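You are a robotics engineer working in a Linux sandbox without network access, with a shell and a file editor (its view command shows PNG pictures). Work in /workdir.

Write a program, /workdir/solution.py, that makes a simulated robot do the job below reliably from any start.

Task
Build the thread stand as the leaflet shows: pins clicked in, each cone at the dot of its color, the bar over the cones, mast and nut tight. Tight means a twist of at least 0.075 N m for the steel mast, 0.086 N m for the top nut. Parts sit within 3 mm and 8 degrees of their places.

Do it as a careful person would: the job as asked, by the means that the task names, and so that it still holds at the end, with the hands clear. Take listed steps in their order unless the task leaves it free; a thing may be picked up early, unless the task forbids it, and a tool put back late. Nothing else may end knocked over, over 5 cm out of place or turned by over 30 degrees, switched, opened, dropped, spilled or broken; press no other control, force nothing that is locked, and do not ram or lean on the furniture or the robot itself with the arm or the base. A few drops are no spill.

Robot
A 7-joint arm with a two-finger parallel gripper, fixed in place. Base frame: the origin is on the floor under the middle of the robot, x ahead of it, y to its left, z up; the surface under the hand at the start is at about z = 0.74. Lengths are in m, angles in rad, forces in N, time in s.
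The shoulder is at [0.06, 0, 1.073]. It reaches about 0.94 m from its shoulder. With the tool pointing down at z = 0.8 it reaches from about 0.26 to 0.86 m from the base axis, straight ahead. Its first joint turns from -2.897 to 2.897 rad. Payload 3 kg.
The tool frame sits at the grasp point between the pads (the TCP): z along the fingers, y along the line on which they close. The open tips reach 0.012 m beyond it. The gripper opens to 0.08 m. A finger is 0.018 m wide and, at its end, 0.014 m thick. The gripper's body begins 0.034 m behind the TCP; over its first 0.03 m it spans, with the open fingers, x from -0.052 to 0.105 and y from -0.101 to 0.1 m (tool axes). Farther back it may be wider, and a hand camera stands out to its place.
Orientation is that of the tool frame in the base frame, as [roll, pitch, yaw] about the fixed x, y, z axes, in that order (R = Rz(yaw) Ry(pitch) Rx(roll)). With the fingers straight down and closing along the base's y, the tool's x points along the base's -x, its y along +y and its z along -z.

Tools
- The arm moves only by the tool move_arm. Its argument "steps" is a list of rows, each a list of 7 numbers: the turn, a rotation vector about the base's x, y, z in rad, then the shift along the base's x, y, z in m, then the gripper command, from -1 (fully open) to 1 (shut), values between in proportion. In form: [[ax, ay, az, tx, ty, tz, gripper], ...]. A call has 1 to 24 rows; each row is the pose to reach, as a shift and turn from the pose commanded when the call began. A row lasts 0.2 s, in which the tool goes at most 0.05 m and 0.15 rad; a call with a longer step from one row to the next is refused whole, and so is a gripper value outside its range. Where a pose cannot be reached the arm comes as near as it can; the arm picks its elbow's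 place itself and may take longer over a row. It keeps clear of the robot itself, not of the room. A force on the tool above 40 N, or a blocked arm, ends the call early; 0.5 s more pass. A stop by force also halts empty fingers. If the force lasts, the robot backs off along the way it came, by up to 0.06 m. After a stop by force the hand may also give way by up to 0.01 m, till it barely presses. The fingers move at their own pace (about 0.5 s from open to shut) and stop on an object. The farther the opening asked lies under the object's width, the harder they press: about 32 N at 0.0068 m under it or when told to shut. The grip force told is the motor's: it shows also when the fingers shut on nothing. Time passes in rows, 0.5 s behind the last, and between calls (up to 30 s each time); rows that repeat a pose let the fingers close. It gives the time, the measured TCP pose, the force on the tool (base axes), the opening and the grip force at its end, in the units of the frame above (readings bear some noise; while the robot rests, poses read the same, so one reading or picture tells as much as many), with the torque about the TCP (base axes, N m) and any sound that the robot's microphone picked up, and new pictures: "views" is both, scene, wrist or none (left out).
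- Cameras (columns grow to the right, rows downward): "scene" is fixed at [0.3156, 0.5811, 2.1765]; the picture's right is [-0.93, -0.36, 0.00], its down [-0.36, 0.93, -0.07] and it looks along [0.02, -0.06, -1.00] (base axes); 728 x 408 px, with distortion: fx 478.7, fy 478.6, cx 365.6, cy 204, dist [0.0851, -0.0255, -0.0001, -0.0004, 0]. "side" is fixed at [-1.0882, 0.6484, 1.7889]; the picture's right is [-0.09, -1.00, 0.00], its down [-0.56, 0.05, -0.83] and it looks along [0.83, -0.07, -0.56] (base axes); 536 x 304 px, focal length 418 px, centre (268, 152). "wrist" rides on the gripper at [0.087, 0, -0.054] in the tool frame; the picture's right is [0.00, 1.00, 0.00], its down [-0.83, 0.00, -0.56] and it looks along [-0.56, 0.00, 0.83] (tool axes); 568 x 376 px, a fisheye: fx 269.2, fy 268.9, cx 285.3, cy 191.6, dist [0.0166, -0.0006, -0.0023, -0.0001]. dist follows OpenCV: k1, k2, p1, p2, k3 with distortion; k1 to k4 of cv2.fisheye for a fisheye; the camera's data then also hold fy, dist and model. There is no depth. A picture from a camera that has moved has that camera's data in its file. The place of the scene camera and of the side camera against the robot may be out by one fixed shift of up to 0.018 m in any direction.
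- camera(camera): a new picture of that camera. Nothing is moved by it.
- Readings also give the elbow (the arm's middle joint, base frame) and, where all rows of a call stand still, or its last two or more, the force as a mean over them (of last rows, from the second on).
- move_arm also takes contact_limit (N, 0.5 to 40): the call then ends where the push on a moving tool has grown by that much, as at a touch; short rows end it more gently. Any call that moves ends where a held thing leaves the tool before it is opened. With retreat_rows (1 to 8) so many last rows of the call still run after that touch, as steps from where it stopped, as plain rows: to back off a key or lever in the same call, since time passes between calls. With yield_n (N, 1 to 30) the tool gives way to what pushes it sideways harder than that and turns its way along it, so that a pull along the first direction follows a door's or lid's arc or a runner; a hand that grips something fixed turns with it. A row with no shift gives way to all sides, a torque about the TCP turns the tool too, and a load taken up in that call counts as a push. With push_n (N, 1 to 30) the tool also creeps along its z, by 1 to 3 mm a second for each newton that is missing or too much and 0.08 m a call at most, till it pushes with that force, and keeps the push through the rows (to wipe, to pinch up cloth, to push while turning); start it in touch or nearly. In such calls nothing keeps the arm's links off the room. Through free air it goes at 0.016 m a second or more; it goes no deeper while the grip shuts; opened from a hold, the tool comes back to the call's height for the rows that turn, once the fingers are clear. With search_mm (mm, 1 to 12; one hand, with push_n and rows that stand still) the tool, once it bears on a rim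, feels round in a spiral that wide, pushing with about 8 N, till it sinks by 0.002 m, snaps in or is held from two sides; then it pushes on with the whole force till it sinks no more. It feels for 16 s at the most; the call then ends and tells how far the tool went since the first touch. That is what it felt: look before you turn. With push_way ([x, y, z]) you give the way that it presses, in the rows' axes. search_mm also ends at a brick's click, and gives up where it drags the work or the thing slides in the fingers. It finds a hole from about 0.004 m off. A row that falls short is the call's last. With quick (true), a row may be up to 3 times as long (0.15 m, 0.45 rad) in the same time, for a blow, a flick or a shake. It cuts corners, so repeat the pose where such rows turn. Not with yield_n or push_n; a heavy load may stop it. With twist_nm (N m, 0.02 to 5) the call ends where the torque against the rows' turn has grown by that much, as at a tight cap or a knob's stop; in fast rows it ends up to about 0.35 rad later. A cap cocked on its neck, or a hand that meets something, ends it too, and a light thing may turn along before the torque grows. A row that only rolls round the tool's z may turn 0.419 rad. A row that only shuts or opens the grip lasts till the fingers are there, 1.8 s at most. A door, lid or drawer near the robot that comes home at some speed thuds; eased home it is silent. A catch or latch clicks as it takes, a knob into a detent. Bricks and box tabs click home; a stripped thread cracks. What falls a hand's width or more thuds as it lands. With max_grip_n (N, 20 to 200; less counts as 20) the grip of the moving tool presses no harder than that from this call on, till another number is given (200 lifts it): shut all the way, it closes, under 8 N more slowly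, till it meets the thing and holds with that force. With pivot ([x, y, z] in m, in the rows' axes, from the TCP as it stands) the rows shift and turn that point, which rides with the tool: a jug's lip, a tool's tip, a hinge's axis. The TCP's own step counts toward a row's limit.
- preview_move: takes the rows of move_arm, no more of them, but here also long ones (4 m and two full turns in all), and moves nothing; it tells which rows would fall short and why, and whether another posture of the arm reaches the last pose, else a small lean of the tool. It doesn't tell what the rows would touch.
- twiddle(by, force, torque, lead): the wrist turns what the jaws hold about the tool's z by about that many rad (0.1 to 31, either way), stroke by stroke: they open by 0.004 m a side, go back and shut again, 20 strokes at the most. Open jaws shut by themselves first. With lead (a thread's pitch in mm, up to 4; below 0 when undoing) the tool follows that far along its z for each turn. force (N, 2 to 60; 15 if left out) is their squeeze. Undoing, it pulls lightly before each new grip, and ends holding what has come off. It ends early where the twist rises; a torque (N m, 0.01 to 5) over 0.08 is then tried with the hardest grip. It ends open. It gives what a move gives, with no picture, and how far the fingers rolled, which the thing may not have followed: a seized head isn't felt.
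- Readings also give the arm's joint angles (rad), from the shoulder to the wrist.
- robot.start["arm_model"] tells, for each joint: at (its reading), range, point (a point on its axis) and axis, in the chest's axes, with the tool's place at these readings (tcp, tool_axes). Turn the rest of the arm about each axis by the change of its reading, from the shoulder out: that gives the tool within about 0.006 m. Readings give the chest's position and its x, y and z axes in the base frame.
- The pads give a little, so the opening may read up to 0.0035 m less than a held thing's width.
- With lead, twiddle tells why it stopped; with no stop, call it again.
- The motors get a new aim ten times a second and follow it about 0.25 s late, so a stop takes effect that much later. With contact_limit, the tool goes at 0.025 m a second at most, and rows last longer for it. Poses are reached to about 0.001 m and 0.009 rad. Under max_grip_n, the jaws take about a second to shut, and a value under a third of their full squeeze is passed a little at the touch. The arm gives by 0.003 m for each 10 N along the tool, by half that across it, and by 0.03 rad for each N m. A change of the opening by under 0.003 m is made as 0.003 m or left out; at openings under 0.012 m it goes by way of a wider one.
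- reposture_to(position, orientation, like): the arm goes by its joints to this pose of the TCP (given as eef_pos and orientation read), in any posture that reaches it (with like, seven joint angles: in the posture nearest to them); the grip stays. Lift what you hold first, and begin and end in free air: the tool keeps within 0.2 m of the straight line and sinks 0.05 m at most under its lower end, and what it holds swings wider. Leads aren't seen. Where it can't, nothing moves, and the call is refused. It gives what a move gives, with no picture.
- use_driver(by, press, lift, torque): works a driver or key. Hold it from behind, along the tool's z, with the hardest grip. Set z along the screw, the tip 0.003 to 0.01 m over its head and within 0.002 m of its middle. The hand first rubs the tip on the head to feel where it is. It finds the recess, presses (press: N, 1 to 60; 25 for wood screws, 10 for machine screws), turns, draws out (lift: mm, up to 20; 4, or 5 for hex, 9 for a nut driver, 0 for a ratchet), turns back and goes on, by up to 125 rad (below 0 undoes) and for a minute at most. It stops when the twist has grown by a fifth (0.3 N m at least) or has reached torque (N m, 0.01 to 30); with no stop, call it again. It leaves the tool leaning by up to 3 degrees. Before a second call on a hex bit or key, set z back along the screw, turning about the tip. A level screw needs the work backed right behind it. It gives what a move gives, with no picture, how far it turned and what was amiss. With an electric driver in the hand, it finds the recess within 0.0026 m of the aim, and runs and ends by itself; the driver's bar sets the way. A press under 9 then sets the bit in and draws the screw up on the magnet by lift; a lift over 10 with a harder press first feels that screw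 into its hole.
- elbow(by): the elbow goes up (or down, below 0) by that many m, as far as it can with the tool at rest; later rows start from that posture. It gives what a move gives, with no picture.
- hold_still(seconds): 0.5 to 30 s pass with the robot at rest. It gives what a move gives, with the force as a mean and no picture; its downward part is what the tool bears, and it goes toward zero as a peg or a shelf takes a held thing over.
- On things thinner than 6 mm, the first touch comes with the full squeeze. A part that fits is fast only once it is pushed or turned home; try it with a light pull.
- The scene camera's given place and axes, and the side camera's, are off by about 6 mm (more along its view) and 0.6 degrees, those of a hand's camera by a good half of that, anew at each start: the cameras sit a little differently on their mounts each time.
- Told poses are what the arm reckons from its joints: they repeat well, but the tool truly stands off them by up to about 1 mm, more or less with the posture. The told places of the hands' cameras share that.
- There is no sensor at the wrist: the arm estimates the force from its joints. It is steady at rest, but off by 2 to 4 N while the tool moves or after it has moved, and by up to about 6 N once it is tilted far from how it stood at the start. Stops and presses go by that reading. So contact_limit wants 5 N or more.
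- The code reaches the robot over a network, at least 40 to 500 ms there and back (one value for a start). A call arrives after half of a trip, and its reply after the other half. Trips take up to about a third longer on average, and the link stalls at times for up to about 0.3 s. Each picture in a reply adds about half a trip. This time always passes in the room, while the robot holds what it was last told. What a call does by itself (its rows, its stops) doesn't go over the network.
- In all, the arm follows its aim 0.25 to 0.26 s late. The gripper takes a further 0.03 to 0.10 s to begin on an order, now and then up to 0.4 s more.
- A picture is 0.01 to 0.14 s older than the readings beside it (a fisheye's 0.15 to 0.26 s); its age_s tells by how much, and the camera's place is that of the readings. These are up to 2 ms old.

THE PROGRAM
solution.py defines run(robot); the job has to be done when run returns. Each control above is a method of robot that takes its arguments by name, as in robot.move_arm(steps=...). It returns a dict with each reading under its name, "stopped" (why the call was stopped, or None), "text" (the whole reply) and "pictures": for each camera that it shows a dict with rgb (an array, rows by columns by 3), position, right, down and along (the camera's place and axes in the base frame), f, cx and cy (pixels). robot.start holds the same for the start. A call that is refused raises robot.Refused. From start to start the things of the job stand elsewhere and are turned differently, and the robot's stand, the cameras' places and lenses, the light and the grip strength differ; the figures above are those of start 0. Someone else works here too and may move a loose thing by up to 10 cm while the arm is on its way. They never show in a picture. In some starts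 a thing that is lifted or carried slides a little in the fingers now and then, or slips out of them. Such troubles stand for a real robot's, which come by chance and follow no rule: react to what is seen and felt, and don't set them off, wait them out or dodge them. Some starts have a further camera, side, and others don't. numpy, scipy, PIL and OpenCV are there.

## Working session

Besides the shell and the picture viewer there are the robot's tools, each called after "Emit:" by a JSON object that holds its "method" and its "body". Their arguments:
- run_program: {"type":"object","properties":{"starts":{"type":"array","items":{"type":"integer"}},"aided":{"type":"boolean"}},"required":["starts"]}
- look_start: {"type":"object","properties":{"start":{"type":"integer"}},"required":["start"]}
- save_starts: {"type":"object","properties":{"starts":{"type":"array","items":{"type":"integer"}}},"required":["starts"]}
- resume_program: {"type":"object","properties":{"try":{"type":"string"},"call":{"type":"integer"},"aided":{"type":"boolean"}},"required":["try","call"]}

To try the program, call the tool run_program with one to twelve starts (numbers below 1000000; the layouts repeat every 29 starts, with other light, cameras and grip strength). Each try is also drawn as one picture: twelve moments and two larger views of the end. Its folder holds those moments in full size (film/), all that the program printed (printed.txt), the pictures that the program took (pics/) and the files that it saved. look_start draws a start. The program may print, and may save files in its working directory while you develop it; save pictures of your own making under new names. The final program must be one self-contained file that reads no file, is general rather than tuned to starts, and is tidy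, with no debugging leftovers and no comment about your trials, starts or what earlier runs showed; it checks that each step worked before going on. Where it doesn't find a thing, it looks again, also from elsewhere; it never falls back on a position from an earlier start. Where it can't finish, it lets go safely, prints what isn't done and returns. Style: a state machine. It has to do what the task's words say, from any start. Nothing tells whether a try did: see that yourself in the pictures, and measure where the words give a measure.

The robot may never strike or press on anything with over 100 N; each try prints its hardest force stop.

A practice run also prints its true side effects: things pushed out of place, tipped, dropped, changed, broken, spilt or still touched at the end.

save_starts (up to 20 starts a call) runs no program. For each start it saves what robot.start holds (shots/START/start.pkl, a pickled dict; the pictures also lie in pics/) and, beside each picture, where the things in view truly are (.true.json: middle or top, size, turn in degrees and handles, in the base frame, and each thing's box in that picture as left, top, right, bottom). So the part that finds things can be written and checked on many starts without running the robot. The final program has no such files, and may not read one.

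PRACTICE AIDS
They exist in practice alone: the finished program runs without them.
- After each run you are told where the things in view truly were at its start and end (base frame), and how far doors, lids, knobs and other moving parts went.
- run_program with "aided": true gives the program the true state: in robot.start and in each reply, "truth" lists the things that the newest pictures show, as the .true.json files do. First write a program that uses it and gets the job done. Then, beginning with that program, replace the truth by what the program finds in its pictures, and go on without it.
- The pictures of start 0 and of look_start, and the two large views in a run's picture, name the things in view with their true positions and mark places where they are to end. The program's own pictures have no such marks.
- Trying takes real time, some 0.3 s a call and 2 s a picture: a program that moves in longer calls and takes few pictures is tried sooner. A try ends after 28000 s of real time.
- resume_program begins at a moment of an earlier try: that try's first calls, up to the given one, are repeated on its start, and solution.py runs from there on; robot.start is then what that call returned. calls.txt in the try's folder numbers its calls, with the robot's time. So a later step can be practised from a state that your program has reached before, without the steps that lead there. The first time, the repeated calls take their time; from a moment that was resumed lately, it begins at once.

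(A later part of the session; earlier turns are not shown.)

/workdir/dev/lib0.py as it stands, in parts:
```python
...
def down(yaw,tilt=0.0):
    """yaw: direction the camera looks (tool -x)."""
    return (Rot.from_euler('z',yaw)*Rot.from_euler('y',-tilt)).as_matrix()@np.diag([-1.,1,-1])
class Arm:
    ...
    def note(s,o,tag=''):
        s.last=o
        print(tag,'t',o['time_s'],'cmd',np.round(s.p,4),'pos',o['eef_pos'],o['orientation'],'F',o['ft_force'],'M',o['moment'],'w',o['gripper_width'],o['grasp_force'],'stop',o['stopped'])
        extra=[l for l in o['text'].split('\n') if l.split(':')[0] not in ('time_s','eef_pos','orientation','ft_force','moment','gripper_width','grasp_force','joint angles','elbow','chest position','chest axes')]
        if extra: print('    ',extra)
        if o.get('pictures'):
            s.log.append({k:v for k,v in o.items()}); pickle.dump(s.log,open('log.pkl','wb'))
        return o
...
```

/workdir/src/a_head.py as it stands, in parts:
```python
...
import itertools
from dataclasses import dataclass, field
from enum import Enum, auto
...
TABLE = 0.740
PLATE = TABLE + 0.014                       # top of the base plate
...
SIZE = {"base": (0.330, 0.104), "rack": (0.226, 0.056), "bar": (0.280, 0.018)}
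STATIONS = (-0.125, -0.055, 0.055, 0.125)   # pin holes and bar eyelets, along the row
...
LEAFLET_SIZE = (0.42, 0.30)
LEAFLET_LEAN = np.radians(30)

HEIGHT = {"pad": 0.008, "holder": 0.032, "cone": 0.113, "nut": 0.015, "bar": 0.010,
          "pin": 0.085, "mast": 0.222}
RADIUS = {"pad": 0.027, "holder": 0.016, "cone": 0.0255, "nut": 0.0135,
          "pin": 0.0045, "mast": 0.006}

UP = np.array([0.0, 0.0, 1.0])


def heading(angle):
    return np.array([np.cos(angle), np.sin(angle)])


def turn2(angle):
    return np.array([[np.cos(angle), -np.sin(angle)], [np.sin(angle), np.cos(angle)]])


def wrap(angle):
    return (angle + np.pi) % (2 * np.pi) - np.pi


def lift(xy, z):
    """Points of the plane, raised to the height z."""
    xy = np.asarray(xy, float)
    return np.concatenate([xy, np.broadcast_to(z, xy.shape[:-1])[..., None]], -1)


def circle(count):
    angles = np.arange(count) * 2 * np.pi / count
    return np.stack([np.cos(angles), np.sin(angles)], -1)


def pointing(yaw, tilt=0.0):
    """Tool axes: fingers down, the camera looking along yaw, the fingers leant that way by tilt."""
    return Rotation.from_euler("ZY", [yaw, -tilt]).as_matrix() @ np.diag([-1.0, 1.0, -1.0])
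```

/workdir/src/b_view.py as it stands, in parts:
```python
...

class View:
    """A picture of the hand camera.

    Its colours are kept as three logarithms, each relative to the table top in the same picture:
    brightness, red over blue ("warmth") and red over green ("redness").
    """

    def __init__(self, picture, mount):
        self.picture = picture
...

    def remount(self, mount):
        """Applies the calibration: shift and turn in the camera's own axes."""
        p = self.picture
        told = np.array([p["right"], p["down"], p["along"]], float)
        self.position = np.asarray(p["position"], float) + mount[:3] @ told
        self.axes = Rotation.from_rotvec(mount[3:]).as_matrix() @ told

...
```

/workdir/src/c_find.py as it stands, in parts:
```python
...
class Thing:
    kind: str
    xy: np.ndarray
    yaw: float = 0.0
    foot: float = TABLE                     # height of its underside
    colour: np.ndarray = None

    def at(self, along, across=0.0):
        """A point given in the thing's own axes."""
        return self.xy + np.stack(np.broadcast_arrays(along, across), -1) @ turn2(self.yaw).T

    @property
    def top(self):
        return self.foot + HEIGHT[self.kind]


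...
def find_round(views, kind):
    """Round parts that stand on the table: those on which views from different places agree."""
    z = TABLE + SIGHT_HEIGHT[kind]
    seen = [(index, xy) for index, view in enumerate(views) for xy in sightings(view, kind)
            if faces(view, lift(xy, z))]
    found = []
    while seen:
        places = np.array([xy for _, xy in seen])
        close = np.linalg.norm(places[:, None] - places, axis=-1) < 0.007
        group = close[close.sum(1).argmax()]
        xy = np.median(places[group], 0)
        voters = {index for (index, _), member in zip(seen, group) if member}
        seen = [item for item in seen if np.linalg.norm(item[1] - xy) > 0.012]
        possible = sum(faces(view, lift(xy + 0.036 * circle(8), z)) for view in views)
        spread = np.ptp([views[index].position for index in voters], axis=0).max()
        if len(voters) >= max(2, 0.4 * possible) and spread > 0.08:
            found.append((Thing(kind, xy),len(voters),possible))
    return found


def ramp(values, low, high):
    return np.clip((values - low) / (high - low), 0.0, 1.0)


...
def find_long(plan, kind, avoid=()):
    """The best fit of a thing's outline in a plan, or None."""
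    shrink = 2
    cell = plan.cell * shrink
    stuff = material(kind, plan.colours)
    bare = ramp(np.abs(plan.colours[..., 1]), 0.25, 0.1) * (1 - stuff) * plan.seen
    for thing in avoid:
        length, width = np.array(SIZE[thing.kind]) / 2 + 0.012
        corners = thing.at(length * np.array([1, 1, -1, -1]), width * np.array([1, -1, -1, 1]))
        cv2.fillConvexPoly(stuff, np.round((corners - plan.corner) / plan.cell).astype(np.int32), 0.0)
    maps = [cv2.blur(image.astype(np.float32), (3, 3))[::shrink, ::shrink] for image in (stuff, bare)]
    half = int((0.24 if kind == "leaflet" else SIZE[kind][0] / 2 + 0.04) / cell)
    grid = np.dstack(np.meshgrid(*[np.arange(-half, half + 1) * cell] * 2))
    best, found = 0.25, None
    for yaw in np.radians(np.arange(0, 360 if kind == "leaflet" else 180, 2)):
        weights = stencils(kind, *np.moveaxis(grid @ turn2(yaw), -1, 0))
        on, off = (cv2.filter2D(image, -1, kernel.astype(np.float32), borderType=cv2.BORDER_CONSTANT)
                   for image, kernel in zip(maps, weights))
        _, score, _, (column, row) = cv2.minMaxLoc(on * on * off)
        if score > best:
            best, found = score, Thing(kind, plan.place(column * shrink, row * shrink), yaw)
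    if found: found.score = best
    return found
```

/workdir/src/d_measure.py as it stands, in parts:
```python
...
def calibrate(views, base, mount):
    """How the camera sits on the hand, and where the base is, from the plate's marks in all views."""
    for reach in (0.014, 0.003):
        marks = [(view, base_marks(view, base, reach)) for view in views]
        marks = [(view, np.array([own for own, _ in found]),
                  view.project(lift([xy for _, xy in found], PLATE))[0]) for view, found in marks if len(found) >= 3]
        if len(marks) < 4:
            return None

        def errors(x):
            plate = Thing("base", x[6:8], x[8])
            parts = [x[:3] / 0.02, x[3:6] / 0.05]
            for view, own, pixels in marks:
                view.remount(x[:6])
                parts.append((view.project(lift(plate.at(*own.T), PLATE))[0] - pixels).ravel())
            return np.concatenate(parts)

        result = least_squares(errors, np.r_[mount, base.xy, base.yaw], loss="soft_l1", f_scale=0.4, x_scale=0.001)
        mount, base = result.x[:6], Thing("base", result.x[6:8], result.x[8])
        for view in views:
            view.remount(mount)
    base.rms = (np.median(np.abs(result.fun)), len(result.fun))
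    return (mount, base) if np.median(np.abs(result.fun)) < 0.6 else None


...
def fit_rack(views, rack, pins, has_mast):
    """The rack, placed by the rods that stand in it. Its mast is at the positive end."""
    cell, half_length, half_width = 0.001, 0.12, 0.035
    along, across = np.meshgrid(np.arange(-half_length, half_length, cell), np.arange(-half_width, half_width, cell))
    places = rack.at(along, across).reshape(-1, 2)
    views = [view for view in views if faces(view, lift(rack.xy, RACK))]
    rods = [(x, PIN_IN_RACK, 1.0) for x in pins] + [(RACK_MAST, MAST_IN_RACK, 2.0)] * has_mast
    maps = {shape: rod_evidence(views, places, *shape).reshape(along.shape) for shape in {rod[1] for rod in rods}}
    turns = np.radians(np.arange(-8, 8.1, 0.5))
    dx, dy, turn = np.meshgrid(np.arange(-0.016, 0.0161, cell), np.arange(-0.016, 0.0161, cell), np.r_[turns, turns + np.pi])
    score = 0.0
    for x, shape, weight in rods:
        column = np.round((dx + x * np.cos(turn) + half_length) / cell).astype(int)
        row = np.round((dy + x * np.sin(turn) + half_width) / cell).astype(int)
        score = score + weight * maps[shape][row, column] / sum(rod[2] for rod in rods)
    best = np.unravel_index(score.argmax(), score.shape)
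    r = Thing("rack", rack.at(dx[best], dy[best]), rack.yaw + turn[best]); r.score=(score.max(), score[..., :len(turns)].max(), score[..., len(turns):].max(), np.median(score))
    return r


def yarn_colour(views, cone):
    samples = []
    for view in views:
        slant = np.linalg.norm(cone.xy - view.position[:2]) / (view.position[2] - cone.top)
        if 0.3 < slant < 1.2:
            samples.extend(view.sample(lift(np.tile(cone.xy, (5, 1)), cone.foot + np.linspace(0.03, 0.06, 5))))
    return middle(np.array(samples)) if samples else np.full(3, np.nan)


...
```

```bash
cd /workdir && python3 - <<'E'
s=open('src/b_view.py').read()
i=s.index('class View'); j=s.index('    def remount')
s=s[:i]+'''def log_colours(picture):
    """Three logarithms for each pixel: brightness, red over blue (warmth), red over green (redness)."""
    red, green, blue = np.moveaxis(np.log(picture["rgb"].astype(np.float32) + 8), -1, 0)
    return np.dstack([(red + green + blue) / 3, red - blue, red - green])


def table_colour(picture, known=None):
    """The colour of the blue table top in this picture: the bluest large area, or the one nearest to known."""
    upper = slice(0, int(picture["cy"] + 0.25 * picture["f"]))
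    peak = picture["rgb"][upper].max(-1)
    colours = log_colours(picture)[upper][(peak > 25) & (peak < 253)]
    if known is None:
        low, high = np.percentile(colours[:, 1], [5, 20])
        return np.median(colours[(colours[:, 1] >= low) & (colours[:, 1] <= high)], 0)
    alike = colours[np.abs(colours[:, 1:] - known[1:]).max(1) < 0.06]
    return np.median(alike, 0) if len(alike) > 2000 else known


class View:
    """A picture of the hand camera, its colours taken relative to the table top in the same picture."""

    def __init__(self, picture, mount, table):
        self.picture = picture
        self.colours = log_colours(picture) - table_colour(picture, table)
        self.remount(mount)

'''+s[j:]
open('src/b_view.py','w').write(s)
s=open('src/c_find.py').read()
s=s.replace("found.append((Thing(kind, xy),len(voters),possible))","found.append(Thing(kind, xy))")
s=s.replace("    if found: found.score = best\n","")
s=s.replace('''    @property
    def top(self):
        return self.foot + HEIGHT[self.kind]
''','''    def own(self, xy):
        """A point of the table, in the thing's own axes."""
        return (xy - self.xy) @ turn2(self.yaw)

    def covers(self, xy, margin):
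        """Whether the point lies on this base, rack, bar or leaflet, or within the margin round it."""
        along, across = self.own(xy)
        if self.kind == "leaflet":
            return abs(along) < LEAFLET_SIZE[0] / 2 + margin and -margin < across < 0.4
        return abs(along) < SIZE[self.kind][0] / 2 + margin and abs(across) < SIZE[self.kind][1] / 2 + margin

    @property
    def top(self):
        return self.foot + HEIGHT[self.kind]
''')
open('src/c_find.py','w').write(s)
s=open('src/d_measure.py').read()
s=s.replace("    base.rms = (np.median(np.abs(result.fun)), len(result.fun))\n","")
i=s.index('    r = Thing("rack"'); j=s.index('def yarn_colour')
s=s[:i]+'''    return Thing("rack", rack.at(dx[best], dy[best]), rack.yaw + turn[best])


'''+s[j:]
s+='''
def colour_gap(yarn, dot):
    """How unlike a cone's yarn and a dot are, by hue; both are given relative to the white plate."""
    if not np.linalg.norm(yarn[1:]) > 0.3:
        return np.pi
    return abs(wrap(np.arctan2(yarn[2], yarn[1]) - np.arctan2(dot[2], dot[1])))

'''
open('src/d_measure.py','w').write(s)
s=open('src/a_head.py').read()
s=s.replace('''HEIGHT = {"pad": 0.008, "holder": 0.032, "cone": 0.113, "nut": 0.015, "bar": 0.010,
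          "pin": 0.085, "mast": 0.222}''','''HEIGHT = {"pad": 0.008, "holder": 0.032, "cone": 0.113, "nut": 0.015, "bar": 0.010,
          "pin": 0.085, "mast": 0.225, "base": 0.014, "rack": 0.034}''')
s=s.replace('''UP = np.array([0.0, 0.0, 1.0])
''','''
@dataclass(frozen=True)
class Handling:
    """How a kind of part is held and where it goes. Heights are those of its underside."""
    hold_at: float      # the grasp point, above the underside
    opening: float      # of the jaws, to pass round it
    width: float        # between the jaws when it is held
    squeeze: float      # the opening asked for, to hold it
    entry: float        # where it first meets its pin, hole or thread
    release: float      # where it is let go
    seat: float         # where it ends


HANDLING = {
    "mast": Handling(0.1955, 0.036, 0.012, 0.0, PLATE + 0.014, PLATE, PLATE),
    "pin": Handling(0.0765, 0.026, 0.009, 0.0, PLATE, PLATE - 0.010, PLATE - 0.010),
    "pad": Handling(0.0135, 0.070, 0.050, 0.050, PLATE + 0.075, PLATE + 0.032, PLATE),
    "holder": Handling(0.024, 0.046, 0.027, 0.0, PLATE + 0.075, PLATE + 0.021, PLATE + 0.008),
    "cone": Handling(0.092, 0.056, 0.039, 0.0, PLATE + 0.075, PLATE + 0.008, PLATE + 0.008),
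    "bar": Handling(0.0147, 0.036, 0.018, 0.0, PLATE + 0.225, PLATE + 0.205, PLATE + 0.205),
    "nut": Handling(0.017, 0.045, 0.027, 0.0, PLATE + 0.225, PLATE + 0.215, PLATE + 0.215),
}
ORDER = ("mast", "pin", "pad", "holder", "cone", "bar", "nut")      # the steps of the leaflet
PLACES = {kind: (0.0,) if kind in ("mast", "bar", "nut") else STATIONS for kind in ORDER}
THREAD_PITCH = {"mast": 1.25, "nut": 1.0}   # mm
TIGHT = 0.15                                # N m, well over what the task asks for

UP = np.array([0.0, 0.0, 1.0])


class Setback(Exception):
    """A step did not go as planned."""


def unit(vector):
    return vector / np.linalg.norm(vector)
''')
s=s.replace("from dataclasses import dataclass, field","from dataclasses import dataclass, replace")
open('src/a_head.py','w').write(s)
E
cat > src/e_plan.py <<'E'

# ---------------------------------------------------------------- keeping clear

def slab(thing, length, width, z):
    along, across = np.meshgrid(*[np.linspace(-side / 2, side / 2, int(side / 0.009) + 2) for side in (length, width)])
    return lift(thing.at(along, across).reshape(-1, 2), z)


def balls(thing):
    """The thing as balls (x, y, z, radius), for the planner to keep clear of."""
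    def column(low, high, radius, step):
        heights = np.arange(low, high + 1e-6, step)
        return np.c_[np.tile(thing.xy, (len(heights), 1)), heights, np.broadcast_to(radius, len(heights))]

    def rim(radius, z):
        return np.c_[lift(thing.xy + (radius - 0.002) * circle(16), z - 0.002), np.full(16, 0.002)]

    kind = thing.kind
    if kind == "leaflet":
        length, height = LEAFLET_SIZE
        along, up = np.meshgrid(np.linspace(-length / 2, length / 2, 22), np.linspace(0, height, 16))
        back, z = up * np.sin(LEAFLET_LEAN), TABLE + up * np.cos(LEAFLET_LEAN)
        face = lift(thing.at(along, back + 0.004), z).reshape(-1, 3)
        prop = lift(thing.at(along, 2 * back.max() - back), z)[::2, ::3].reshape(-1, 3)
        return np.c_[np.r_[face, prop], np.full(len(face) + len(prop), 0.013)]
    if kind in SIZE:
        points = slab(thing, *SIZE[kind], thing.top - 0.001)
        return np.c_[points, np.full(len(points), 0.001)]
    if kind in ("pin", "mast"):
        return column(thing.top - 0.004 * int(HEIGHT[kind] / 0.004), thing.top - 0.004, RADIUS[kind], 0.004)
    if kind == "cone":
        body = column(thing.foot + 0.015, thing.foot + 0.085, np.linspace(0.026, 0.0205, 8), 0.01)
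        return np.r_[body, rim(0.0185, thing.top - 0.010), rim(0.011, thing.top)]
    middle_ball = column(thing.top - 0.002, thing.top - 0.002, 0.002, 1.0)
    if kind == "holder":
        return np.r_[middle_ball, rim(0.011, thing.top), rim(0.0145, thing.foot + 0.014)]
    return np.r_[middle_ball, rim(RADIUS[kind], thing.top), rim(RADIUS[kind] / 2, thing.top)]


def cloud(things):
    return np.concatenate([np.zeros((0, 4))] + [balls(thing) for thing in things])


def cylinder_gap(points, start, end, radius):
    axis = unit(end - start)
    offset = points - (start + end) / 2
    along = offset @ axis
    out = np.stack([np.sqrt(np.maximum((offset ** 2).sum(1) - along ** 2, 0)) - radius,
                    np.abs(along) - np.linalg.norm(end - start) / 2])
    return np.linalg.norm(np.maximum(out, 0), axis=0) + np.minimum(out.max(0), 0)


def box_gap(points, boxes):
    out = np.abs(points[:, None] - boxes.mean(2)) - np.ptp(boxes, axis=2) / 2
    return (np.linalg.norm(np.maximum(out, 0), axis=-1) + np.minimum(out.max(-1), 0)).min(1)


def hand_boxes(opening):
    """Palm, the box behind it, the camera with its stalk, and the fingers: ranges in tool axes."""
    boxes = [[(-0.023, 0.023), (-0.104, 0.104), (-0.070, -0.034)],
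             [(-0.031, 0.031), (-0.104, 0.104), (-0.125, -0.070)],
             [(-0.052, -0.023), (-0.021, 0.021), (-0.085, -0.034)],
             [(0.066, 0.106), (-0.021, 0.021), (-0.080, -0.034)],
             [(0.023, 0.080), (-0.012, 0.012), (-0.100, -0.055)]]
    for side in (-1, 1):
        for thickness, span in ((0.014, (-0.006, 0.012)), (0.020, (-0.013, -0.006)), (0.027, (-0.034, -0.013))):
            boxes.append([(-0.010, 0.010), sorted(side * (opening / 2 + np.array([0, thickness]))), span])
    return np.array(boxes)


@dataclass(frozen=True)
class Pose:
    position: np.ndarray
    yaw: float
    tilt: float = 0.0

    @property
    def axes(self):
        return pointing(self.yaw, self.tilt)

    def at_height(self, z):
        return replace(self, position=lift(self.position[:2], z))


@dataclass
class Load:
    """A part in the hand: its underside's middle and its axes, both in the tool's frame."""
    kind: str
    foot: np.ndarray
    axes: np.ndarray

    def gap(self, points):
        own = (points - self.foot) @ self.axes
        if self.kind == "bar":
            half = np.array(SIZE["bar"]) / 2
            return box_gap(own, np.array([[(-half[0], half[0]), (-half[1], half[1]), (0, HEIGHT["bar"])]]))
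        return cylinder_gap(own, np.zeros(3), UP * HEIGHT[self.kind], RADIUS[self.kind])


class Planner:
    """Knows the arm's shape, and finds poses and ways that keep it clear of the things."""

    UPPER_ARM, FOREARM, FOREARM_BEND = 0.3266, 0.3928, 0.212
    WRIST_OFFSET, HAND_LENGTH, FULL_STRETCH = 0.088, 0.207, 0.709
    CARRY_ABOVE = TABLE + HEIGHT["cone"] + 0.015

    def __init__(self, start):
        model = start["arm_model"]
        self.shoulder = np.array(start["chest position"]) + np.array(model["point"][1]) @ np.array(start["chest axes"])
        self.roll_range = model["range"][6]

    def polar(self, xy):
        x, y = xy[:2] - self.shoulder[:2]
        return np.hypot(x, y), np.arctan2(y, x)

    def cartesian(self, radius, azimuth, z):
        return lift(self.shoulder[:2] + radius * heading(azimuth), z)

    def roll(self, angle):
        """The angle as the last joint would read it."""
        centre = np.mean(self.roll_range)
        return centre + wrap(angle - centre)

    def posture(self, pose, spare_roll=0.0):
        """With the elbow up: the wrist, the forearm's axis, the way to the hand's axis and the stretch; or None."""
        x, y, z = pose.axes.T
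        forearm = unit(lift(heading(self.polar(pose.position)[1]), -0.3))
        for _ in range(5):
            outward = unit(forearm - z * (forearm @ z))
            wrist = pose.position - self.HAND_LENGTH * z - self.WRIST_OFFSET * outward
            stretch = np.linalg.norm(wrist - self.shoulder)
            line = (wrist - self.shoulder) / stretch
            cosine = (stretch ** 2 + self.FOREARM ** 2 - self.UPPER_ARM ** 2) / (2 * stretch * self.FOREARM)
            bend = np.arccos(np.clip(cosine, -1, 1)) + self.FOREARM_BEND
            forearm = line * np.cos(bend) - unit(UP - line * line[2]) * np.sin(bend)
        roll = self.roll(np.arctan2(outward @ y, -outward @ x))
        if (not 0.24 < stretch < self.FULL_STRETCH or forearm @ z > np.cos(0.35)
                or not self.roll_range[0] + 0.25 < roll < self.roll_range[1] - 0.25 - spare_roll):
            return None
        return wrist, forearm, outward, stretch

    def clearance(self, pose, obstacles, opening, load=None, spare_roll=0.0):
        """The least gap between the robot (with its load) and the obstacles; -1 if out of reach."""
        posture = self.posture(pose, spare_roll)
        if posture is None:
            return -1.0
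        wrist, forearm, outward, _ = posture
        axes, boxes = pose.axes, hand_boxes(opening)
        tool, left = axes[:, 2], unit(np.cross(forearm, axes[:, 2]))
        lowest = pose.position[2] + boxes[:5].mean(2) @ axes[2] - np.ptp(boxes[:5], axis=2) / 2 @ np.abs(axes[2])
        gaps = [0.05, lowest.min() - TABLE]
        column = np.c_[np.tile(self.shoulder[:2], (8, 1)), np.linspace(TABLE, 1.2, 8), np.full(8, 0.14)]
        near = np.r_[obstacles[np.linalg.norm(obstacles[:, :3] - pose.position, axis=1) < 0.27], column]
        own = (near[:, :3] - pose.position) @ axes
        gaps.append((box_gap(own, boxes) - near[:, 3]).min())
        if load:
            gaps.append((load.gap(own) - near[:, 3]).min())
        tall = obstacles[obstacles[:, 2] > min(wrist[2], pose.position[2] + 0.12) - 0.11]
        if len(tall):
            lobe = axes @ np.array([-0.04, -0.04, 0.0])
            links = [(pose.position - 0.10 * tool, pose.position - 0.29 * tool, 0.045),
                     (pose.position - 0.10 * tool + lobe, pose.position - 0.14 * tool + lobe, 0.032),
                     (wrist, wrist + self.WRIST_OFFSET * outward, 0.054),
                     (wrist - 0.065 * left, wrist + 0.14 * left, 0.062),
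                     (wrist + 0.085 * left, wrist - 0.2 * forearm + 0.04 * left, 0.055),
                     (wrist - 0.08 * forearm, wrist - 0.40 * forearm, 0.070)]
            gaps += [(cylinder_gap(tall[:, :3], *link) - tall[:, 3]).min() for link in links]
        return min(gaps)

    def sweep(self, start, goal):
        """Closely spaced poses from start to goal, on an arc round the robot."""
        def numbers(pose):
            radius, azimuth = self.polar(pose.position)
            return np.array([radius, azimuth, pose.position[2], self.roll(azimuth - pose.yaw), pose.tilt])

        a, b = numbers(start), numbers(goal)
        change = np.abs(b - a)
        length = np.linalg.norm(change[:3] * [1, max(a[0], b[0]), 1])
        turn = np.hypot(abs((b - a)[1] - (b - a)[3]), change[4])
        count = max(1, int(np.ceil(max(length / 0.015, turn / 0.06))))
        return [Pose(self.cartesian(*row[:3]), row[1] - row[3], row[4]) for row in np.linspace(a, b, count + 1)[1:]]

    def within_reach(self, pose):
        """The pose, drawn in toward the robot (or out from it) as far as is needed to reach it."""
        radius, azimuth = self.polar(pose.position)
        for shift in np.arange(0, 0.3, 0.01) * np.sign(0.5 - radius):
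            moved = replace(pose, position=self.cartesian(radius + shift, azimuth, pose.position[2]))
            if self.posture(moved):
                return moved
        return None

    def route(self, start, goal, obstacles, opening, load=None):
        """Legs from start to goal: straight up, across at the lowest safe height, straight down."""
        def climb(pose, z, inside):
            steps = np.arange(pose.position[2], z, 0.01)
            top = z if self.posture(pose.at_height(z)) else max(
                [pose.position[2]] + [step for step in steps if self.posture(pose.at_height(step))])
            radius, azimuth = self.polar(pose.position)
            return [pose.at_height(top),
                    self.within_reach(replace(pose, position=self.cartesian(min(radius, inside), azimuth, z)))]

        hang = HANDLING[load.kind].hold_at if load else 0.015
        lowest = max(start.position[2], goal.position[2], self.CARRY_ABOVE + hang)
        options = sorted(itertools.product(np.arange(0, 0.3, 0.03), (1.0, 0.62, 0.52, 0.42)),
                         key=lambda option: option[0] + 0.15 * (1 - option[1]))
        for rise, inside in options:
            corners = [*climb(start, lowest + rise, inside), *climb(goal, lowest + rise, inside)[::-1]]
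            if any(corner is None for corner in corners):
                continue
            ends = [self.clearance(corner, obstacles, opening, load) for corner in (corners[0], corners[3])]
            legs = [self.sweep(a, b) for a, b in zip([start] + corners, corners + [goal])]
            needed = (min(0.018, ends[0] - 0.002), 0.018, min(0.018, ends[1] - 0.002))
            if all(self.clearance(pose, obstacles, opening, load) > max(least, 0.003)
                   for leg, least in zip(legs[1:4], needed) for pose in leg[::-2]):
                return legs
        raise Setback("no free way for the arm")

    TILTS = np.radians([-35, -30, -25, -20, -16, -12, -8, -4, 0, 4, 8, 12, 16, 20])

    def grips(self, point, yaws, obstacles, opening, spare_roll=0.0):
        """For each tilt, the best way to stand at the point: (merit, pose). Merit above 0 is free."""
        azimuth = self.polar(point)[1]
        best = []
        for tilt in self.TILTS:
            tips = TABLE + 0.0013 + 0.012 * np.cos(tilt) + 0.009 * abs(np.sin(tilt))
            options = [(-1.0, None)]
            for yaw in yaws:
                pose = Pose(lift(point[:2], max(point[2], tips)), yaw, tilt)
                gap = self.clearance(pose, obstacles, opening, spare_roll=spare_roll)
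                if gap > 0.002 and self.posture(pose.at_height(pose.position[2] + 0.04)):
                    stretch = self.posture(pose)[3]
                    comfort = 1 - 0.03 * abs(self.roll(azimuth - yaw) + 0.4) - 0.3 * ramp(stretch, 0.68, 0.71)
                    options.append((comfort * np.tanh(gap / 0.012), pose))
            best.append(max(options, key=lambda option: option[0]))
        return best

E
cat > src/f_arm.py <<'E'

# ---------------------------------------------------------------- moving the arm

class Arm:
    """Moves the tool to absolute poses, by keeping track of the pose last commanded."""

    def __init__(self, robot):
        self.robot = robot
        self.opening = 0.08
        self.read(robot.start)
        self.aim_at_reading()

    def read(self, reply):
        self.reply = reply
        self.position = np.array(reply["eef_pos"], float)
        self.axes = Rotation.from_euler("xyz", reply["orientation"]).as_matrix()
        self.width = reply["gripper_width"]
        self.force = np.array(reply.get("mean force", reply["ft_force"]), float)
        return reply

    def aim_at_reading(self):
        self.aim, self.aim_axes = self.position, self.axes

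    @property
    def pose(self):
        x, y, _ = self.axes.T
        yaw = np.arctan2(-y[0], y[1])
        return Pose(self.position, yaw, np.arctan2(-x[2], -x[:2] @ heading(yaw)))

    def run(self, frames, **options):
        """Goes through the frames (position, axes), a row each. Returns why it stopped early, or None."""
        views = options.pop("views", "none")
        for first in range(0, len(frames), 20):
            part = frames[first:first + 20]
            rows = [[*Rotation.from_matrix(axes @ self.aim_axes.T).as_rotvec(), *(position - self.aim),
                     1 - self.opening / 0.04] for position, axes in part]
            shown = views if first + 20 >= len(frames) else "none"
            reply = self.read(self.robot.move_arm(steps=np.array(rows).tolist(), views=shown, **options))
            self.aim, self.aim_axes = part[-1]
            if reply["stopped"] or "push_n" in options:
                self.aim_at_reading()
            if reply["stopped"]:
                return reply["stopped"]
        return None

    def line(self, position=None, axes=None, step=0.03, rest=0, **options):
        """Goes straight to a position and turns to the axes, then rests for so many rows."""
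        position = self.aim if position is None else position
        turn = Rotation.from_matrix((self.aim_axes if axes is None else axes) @ self.aim_axes.T).as_rotvec()
        count = max(1, int(np.ceil(max(np.linalg.norm(position - self.aim) / step, np.linalg.norm(turn) / 0.14))))
        shares = [*(np.arange(1, count + 1) / count), *[1.0] * rest]
        return self.run([(self.aim + share * (position - self.aim),
                          Rotation.from_rotvec(share * turn).as_matrix() @ self.aim_axes) for share in shares], **options)

    def shift(self, dz, **options):
        """Goes up or down to dz from where the tool reads."""
        return self.line(self.aim + dz * UP, **options)

    def follow(self, legs, **options):
        """Follows a route's legs, with a short halt at each corner."""
        frames = []
        for leg in legs:
            last = frames[-1] if frames else (self.aim, self.aim_axes)
            if len(leg) > 1 or np.linalg.norm(leg[0].position - last[0]) > 0.002:
                poses = [leg[0], *leg[1:-1:2], leg[-1], leg[-1]]
                frames += [(pose.position, pose.axes) for pose in poses]
        goal = legs[-1][-1]
        stopped = self.run(frames + [(goal.position, goal.axes)] * 2, **options)
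        if stopped:
            raise Setback(f"stopped on the way ({stopped})")

    def set_jaws(self, opening, **options):
        self.opening = opening
        return self.line(rest=2, **options)

    def steer(self, point, target, axes, heights, **options):
        """Lowers a point of the tool (in its frame) over the target, through the heights.

        The joints stick a little, so each step takes up what the readings show is still amiss.
        """
        for index, z in enumerate(heights):
            gain = 1.0 if index == 0 else 0.8
            turn = Rotation.from_matrix(axes @ self.axes.T).as_rotvec() * (gain if index < 2 else 0.0)
            turned = Rotation.from_rotvec(turn).as_matrix()
            error = lift(target, z) - (self.position + turned @ self.axes @ point)
            stopped = self.line(self.aim + error * [gain, gain, 1.0], turned @ self.aim_axes, step=0.015, rest=1, **options)
            if stopped:
                return stopped
        return None

    def twiddle(self, pitch, torque):
        """Screws in what the jaws hold. Returns why it stopped, or None if it simply ran out of turns."""
        reply = self.read(self.robot.twiddle(by=20, force=15, torque=torque, lead=pitch))
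        self.aim_at_reading()
        self.opening = self.width
        return reply["stopped"]

    def raise_elbow(self):
        self.read(self.robot.elbow(by=0.3))

E
```

```text
(no output)
```

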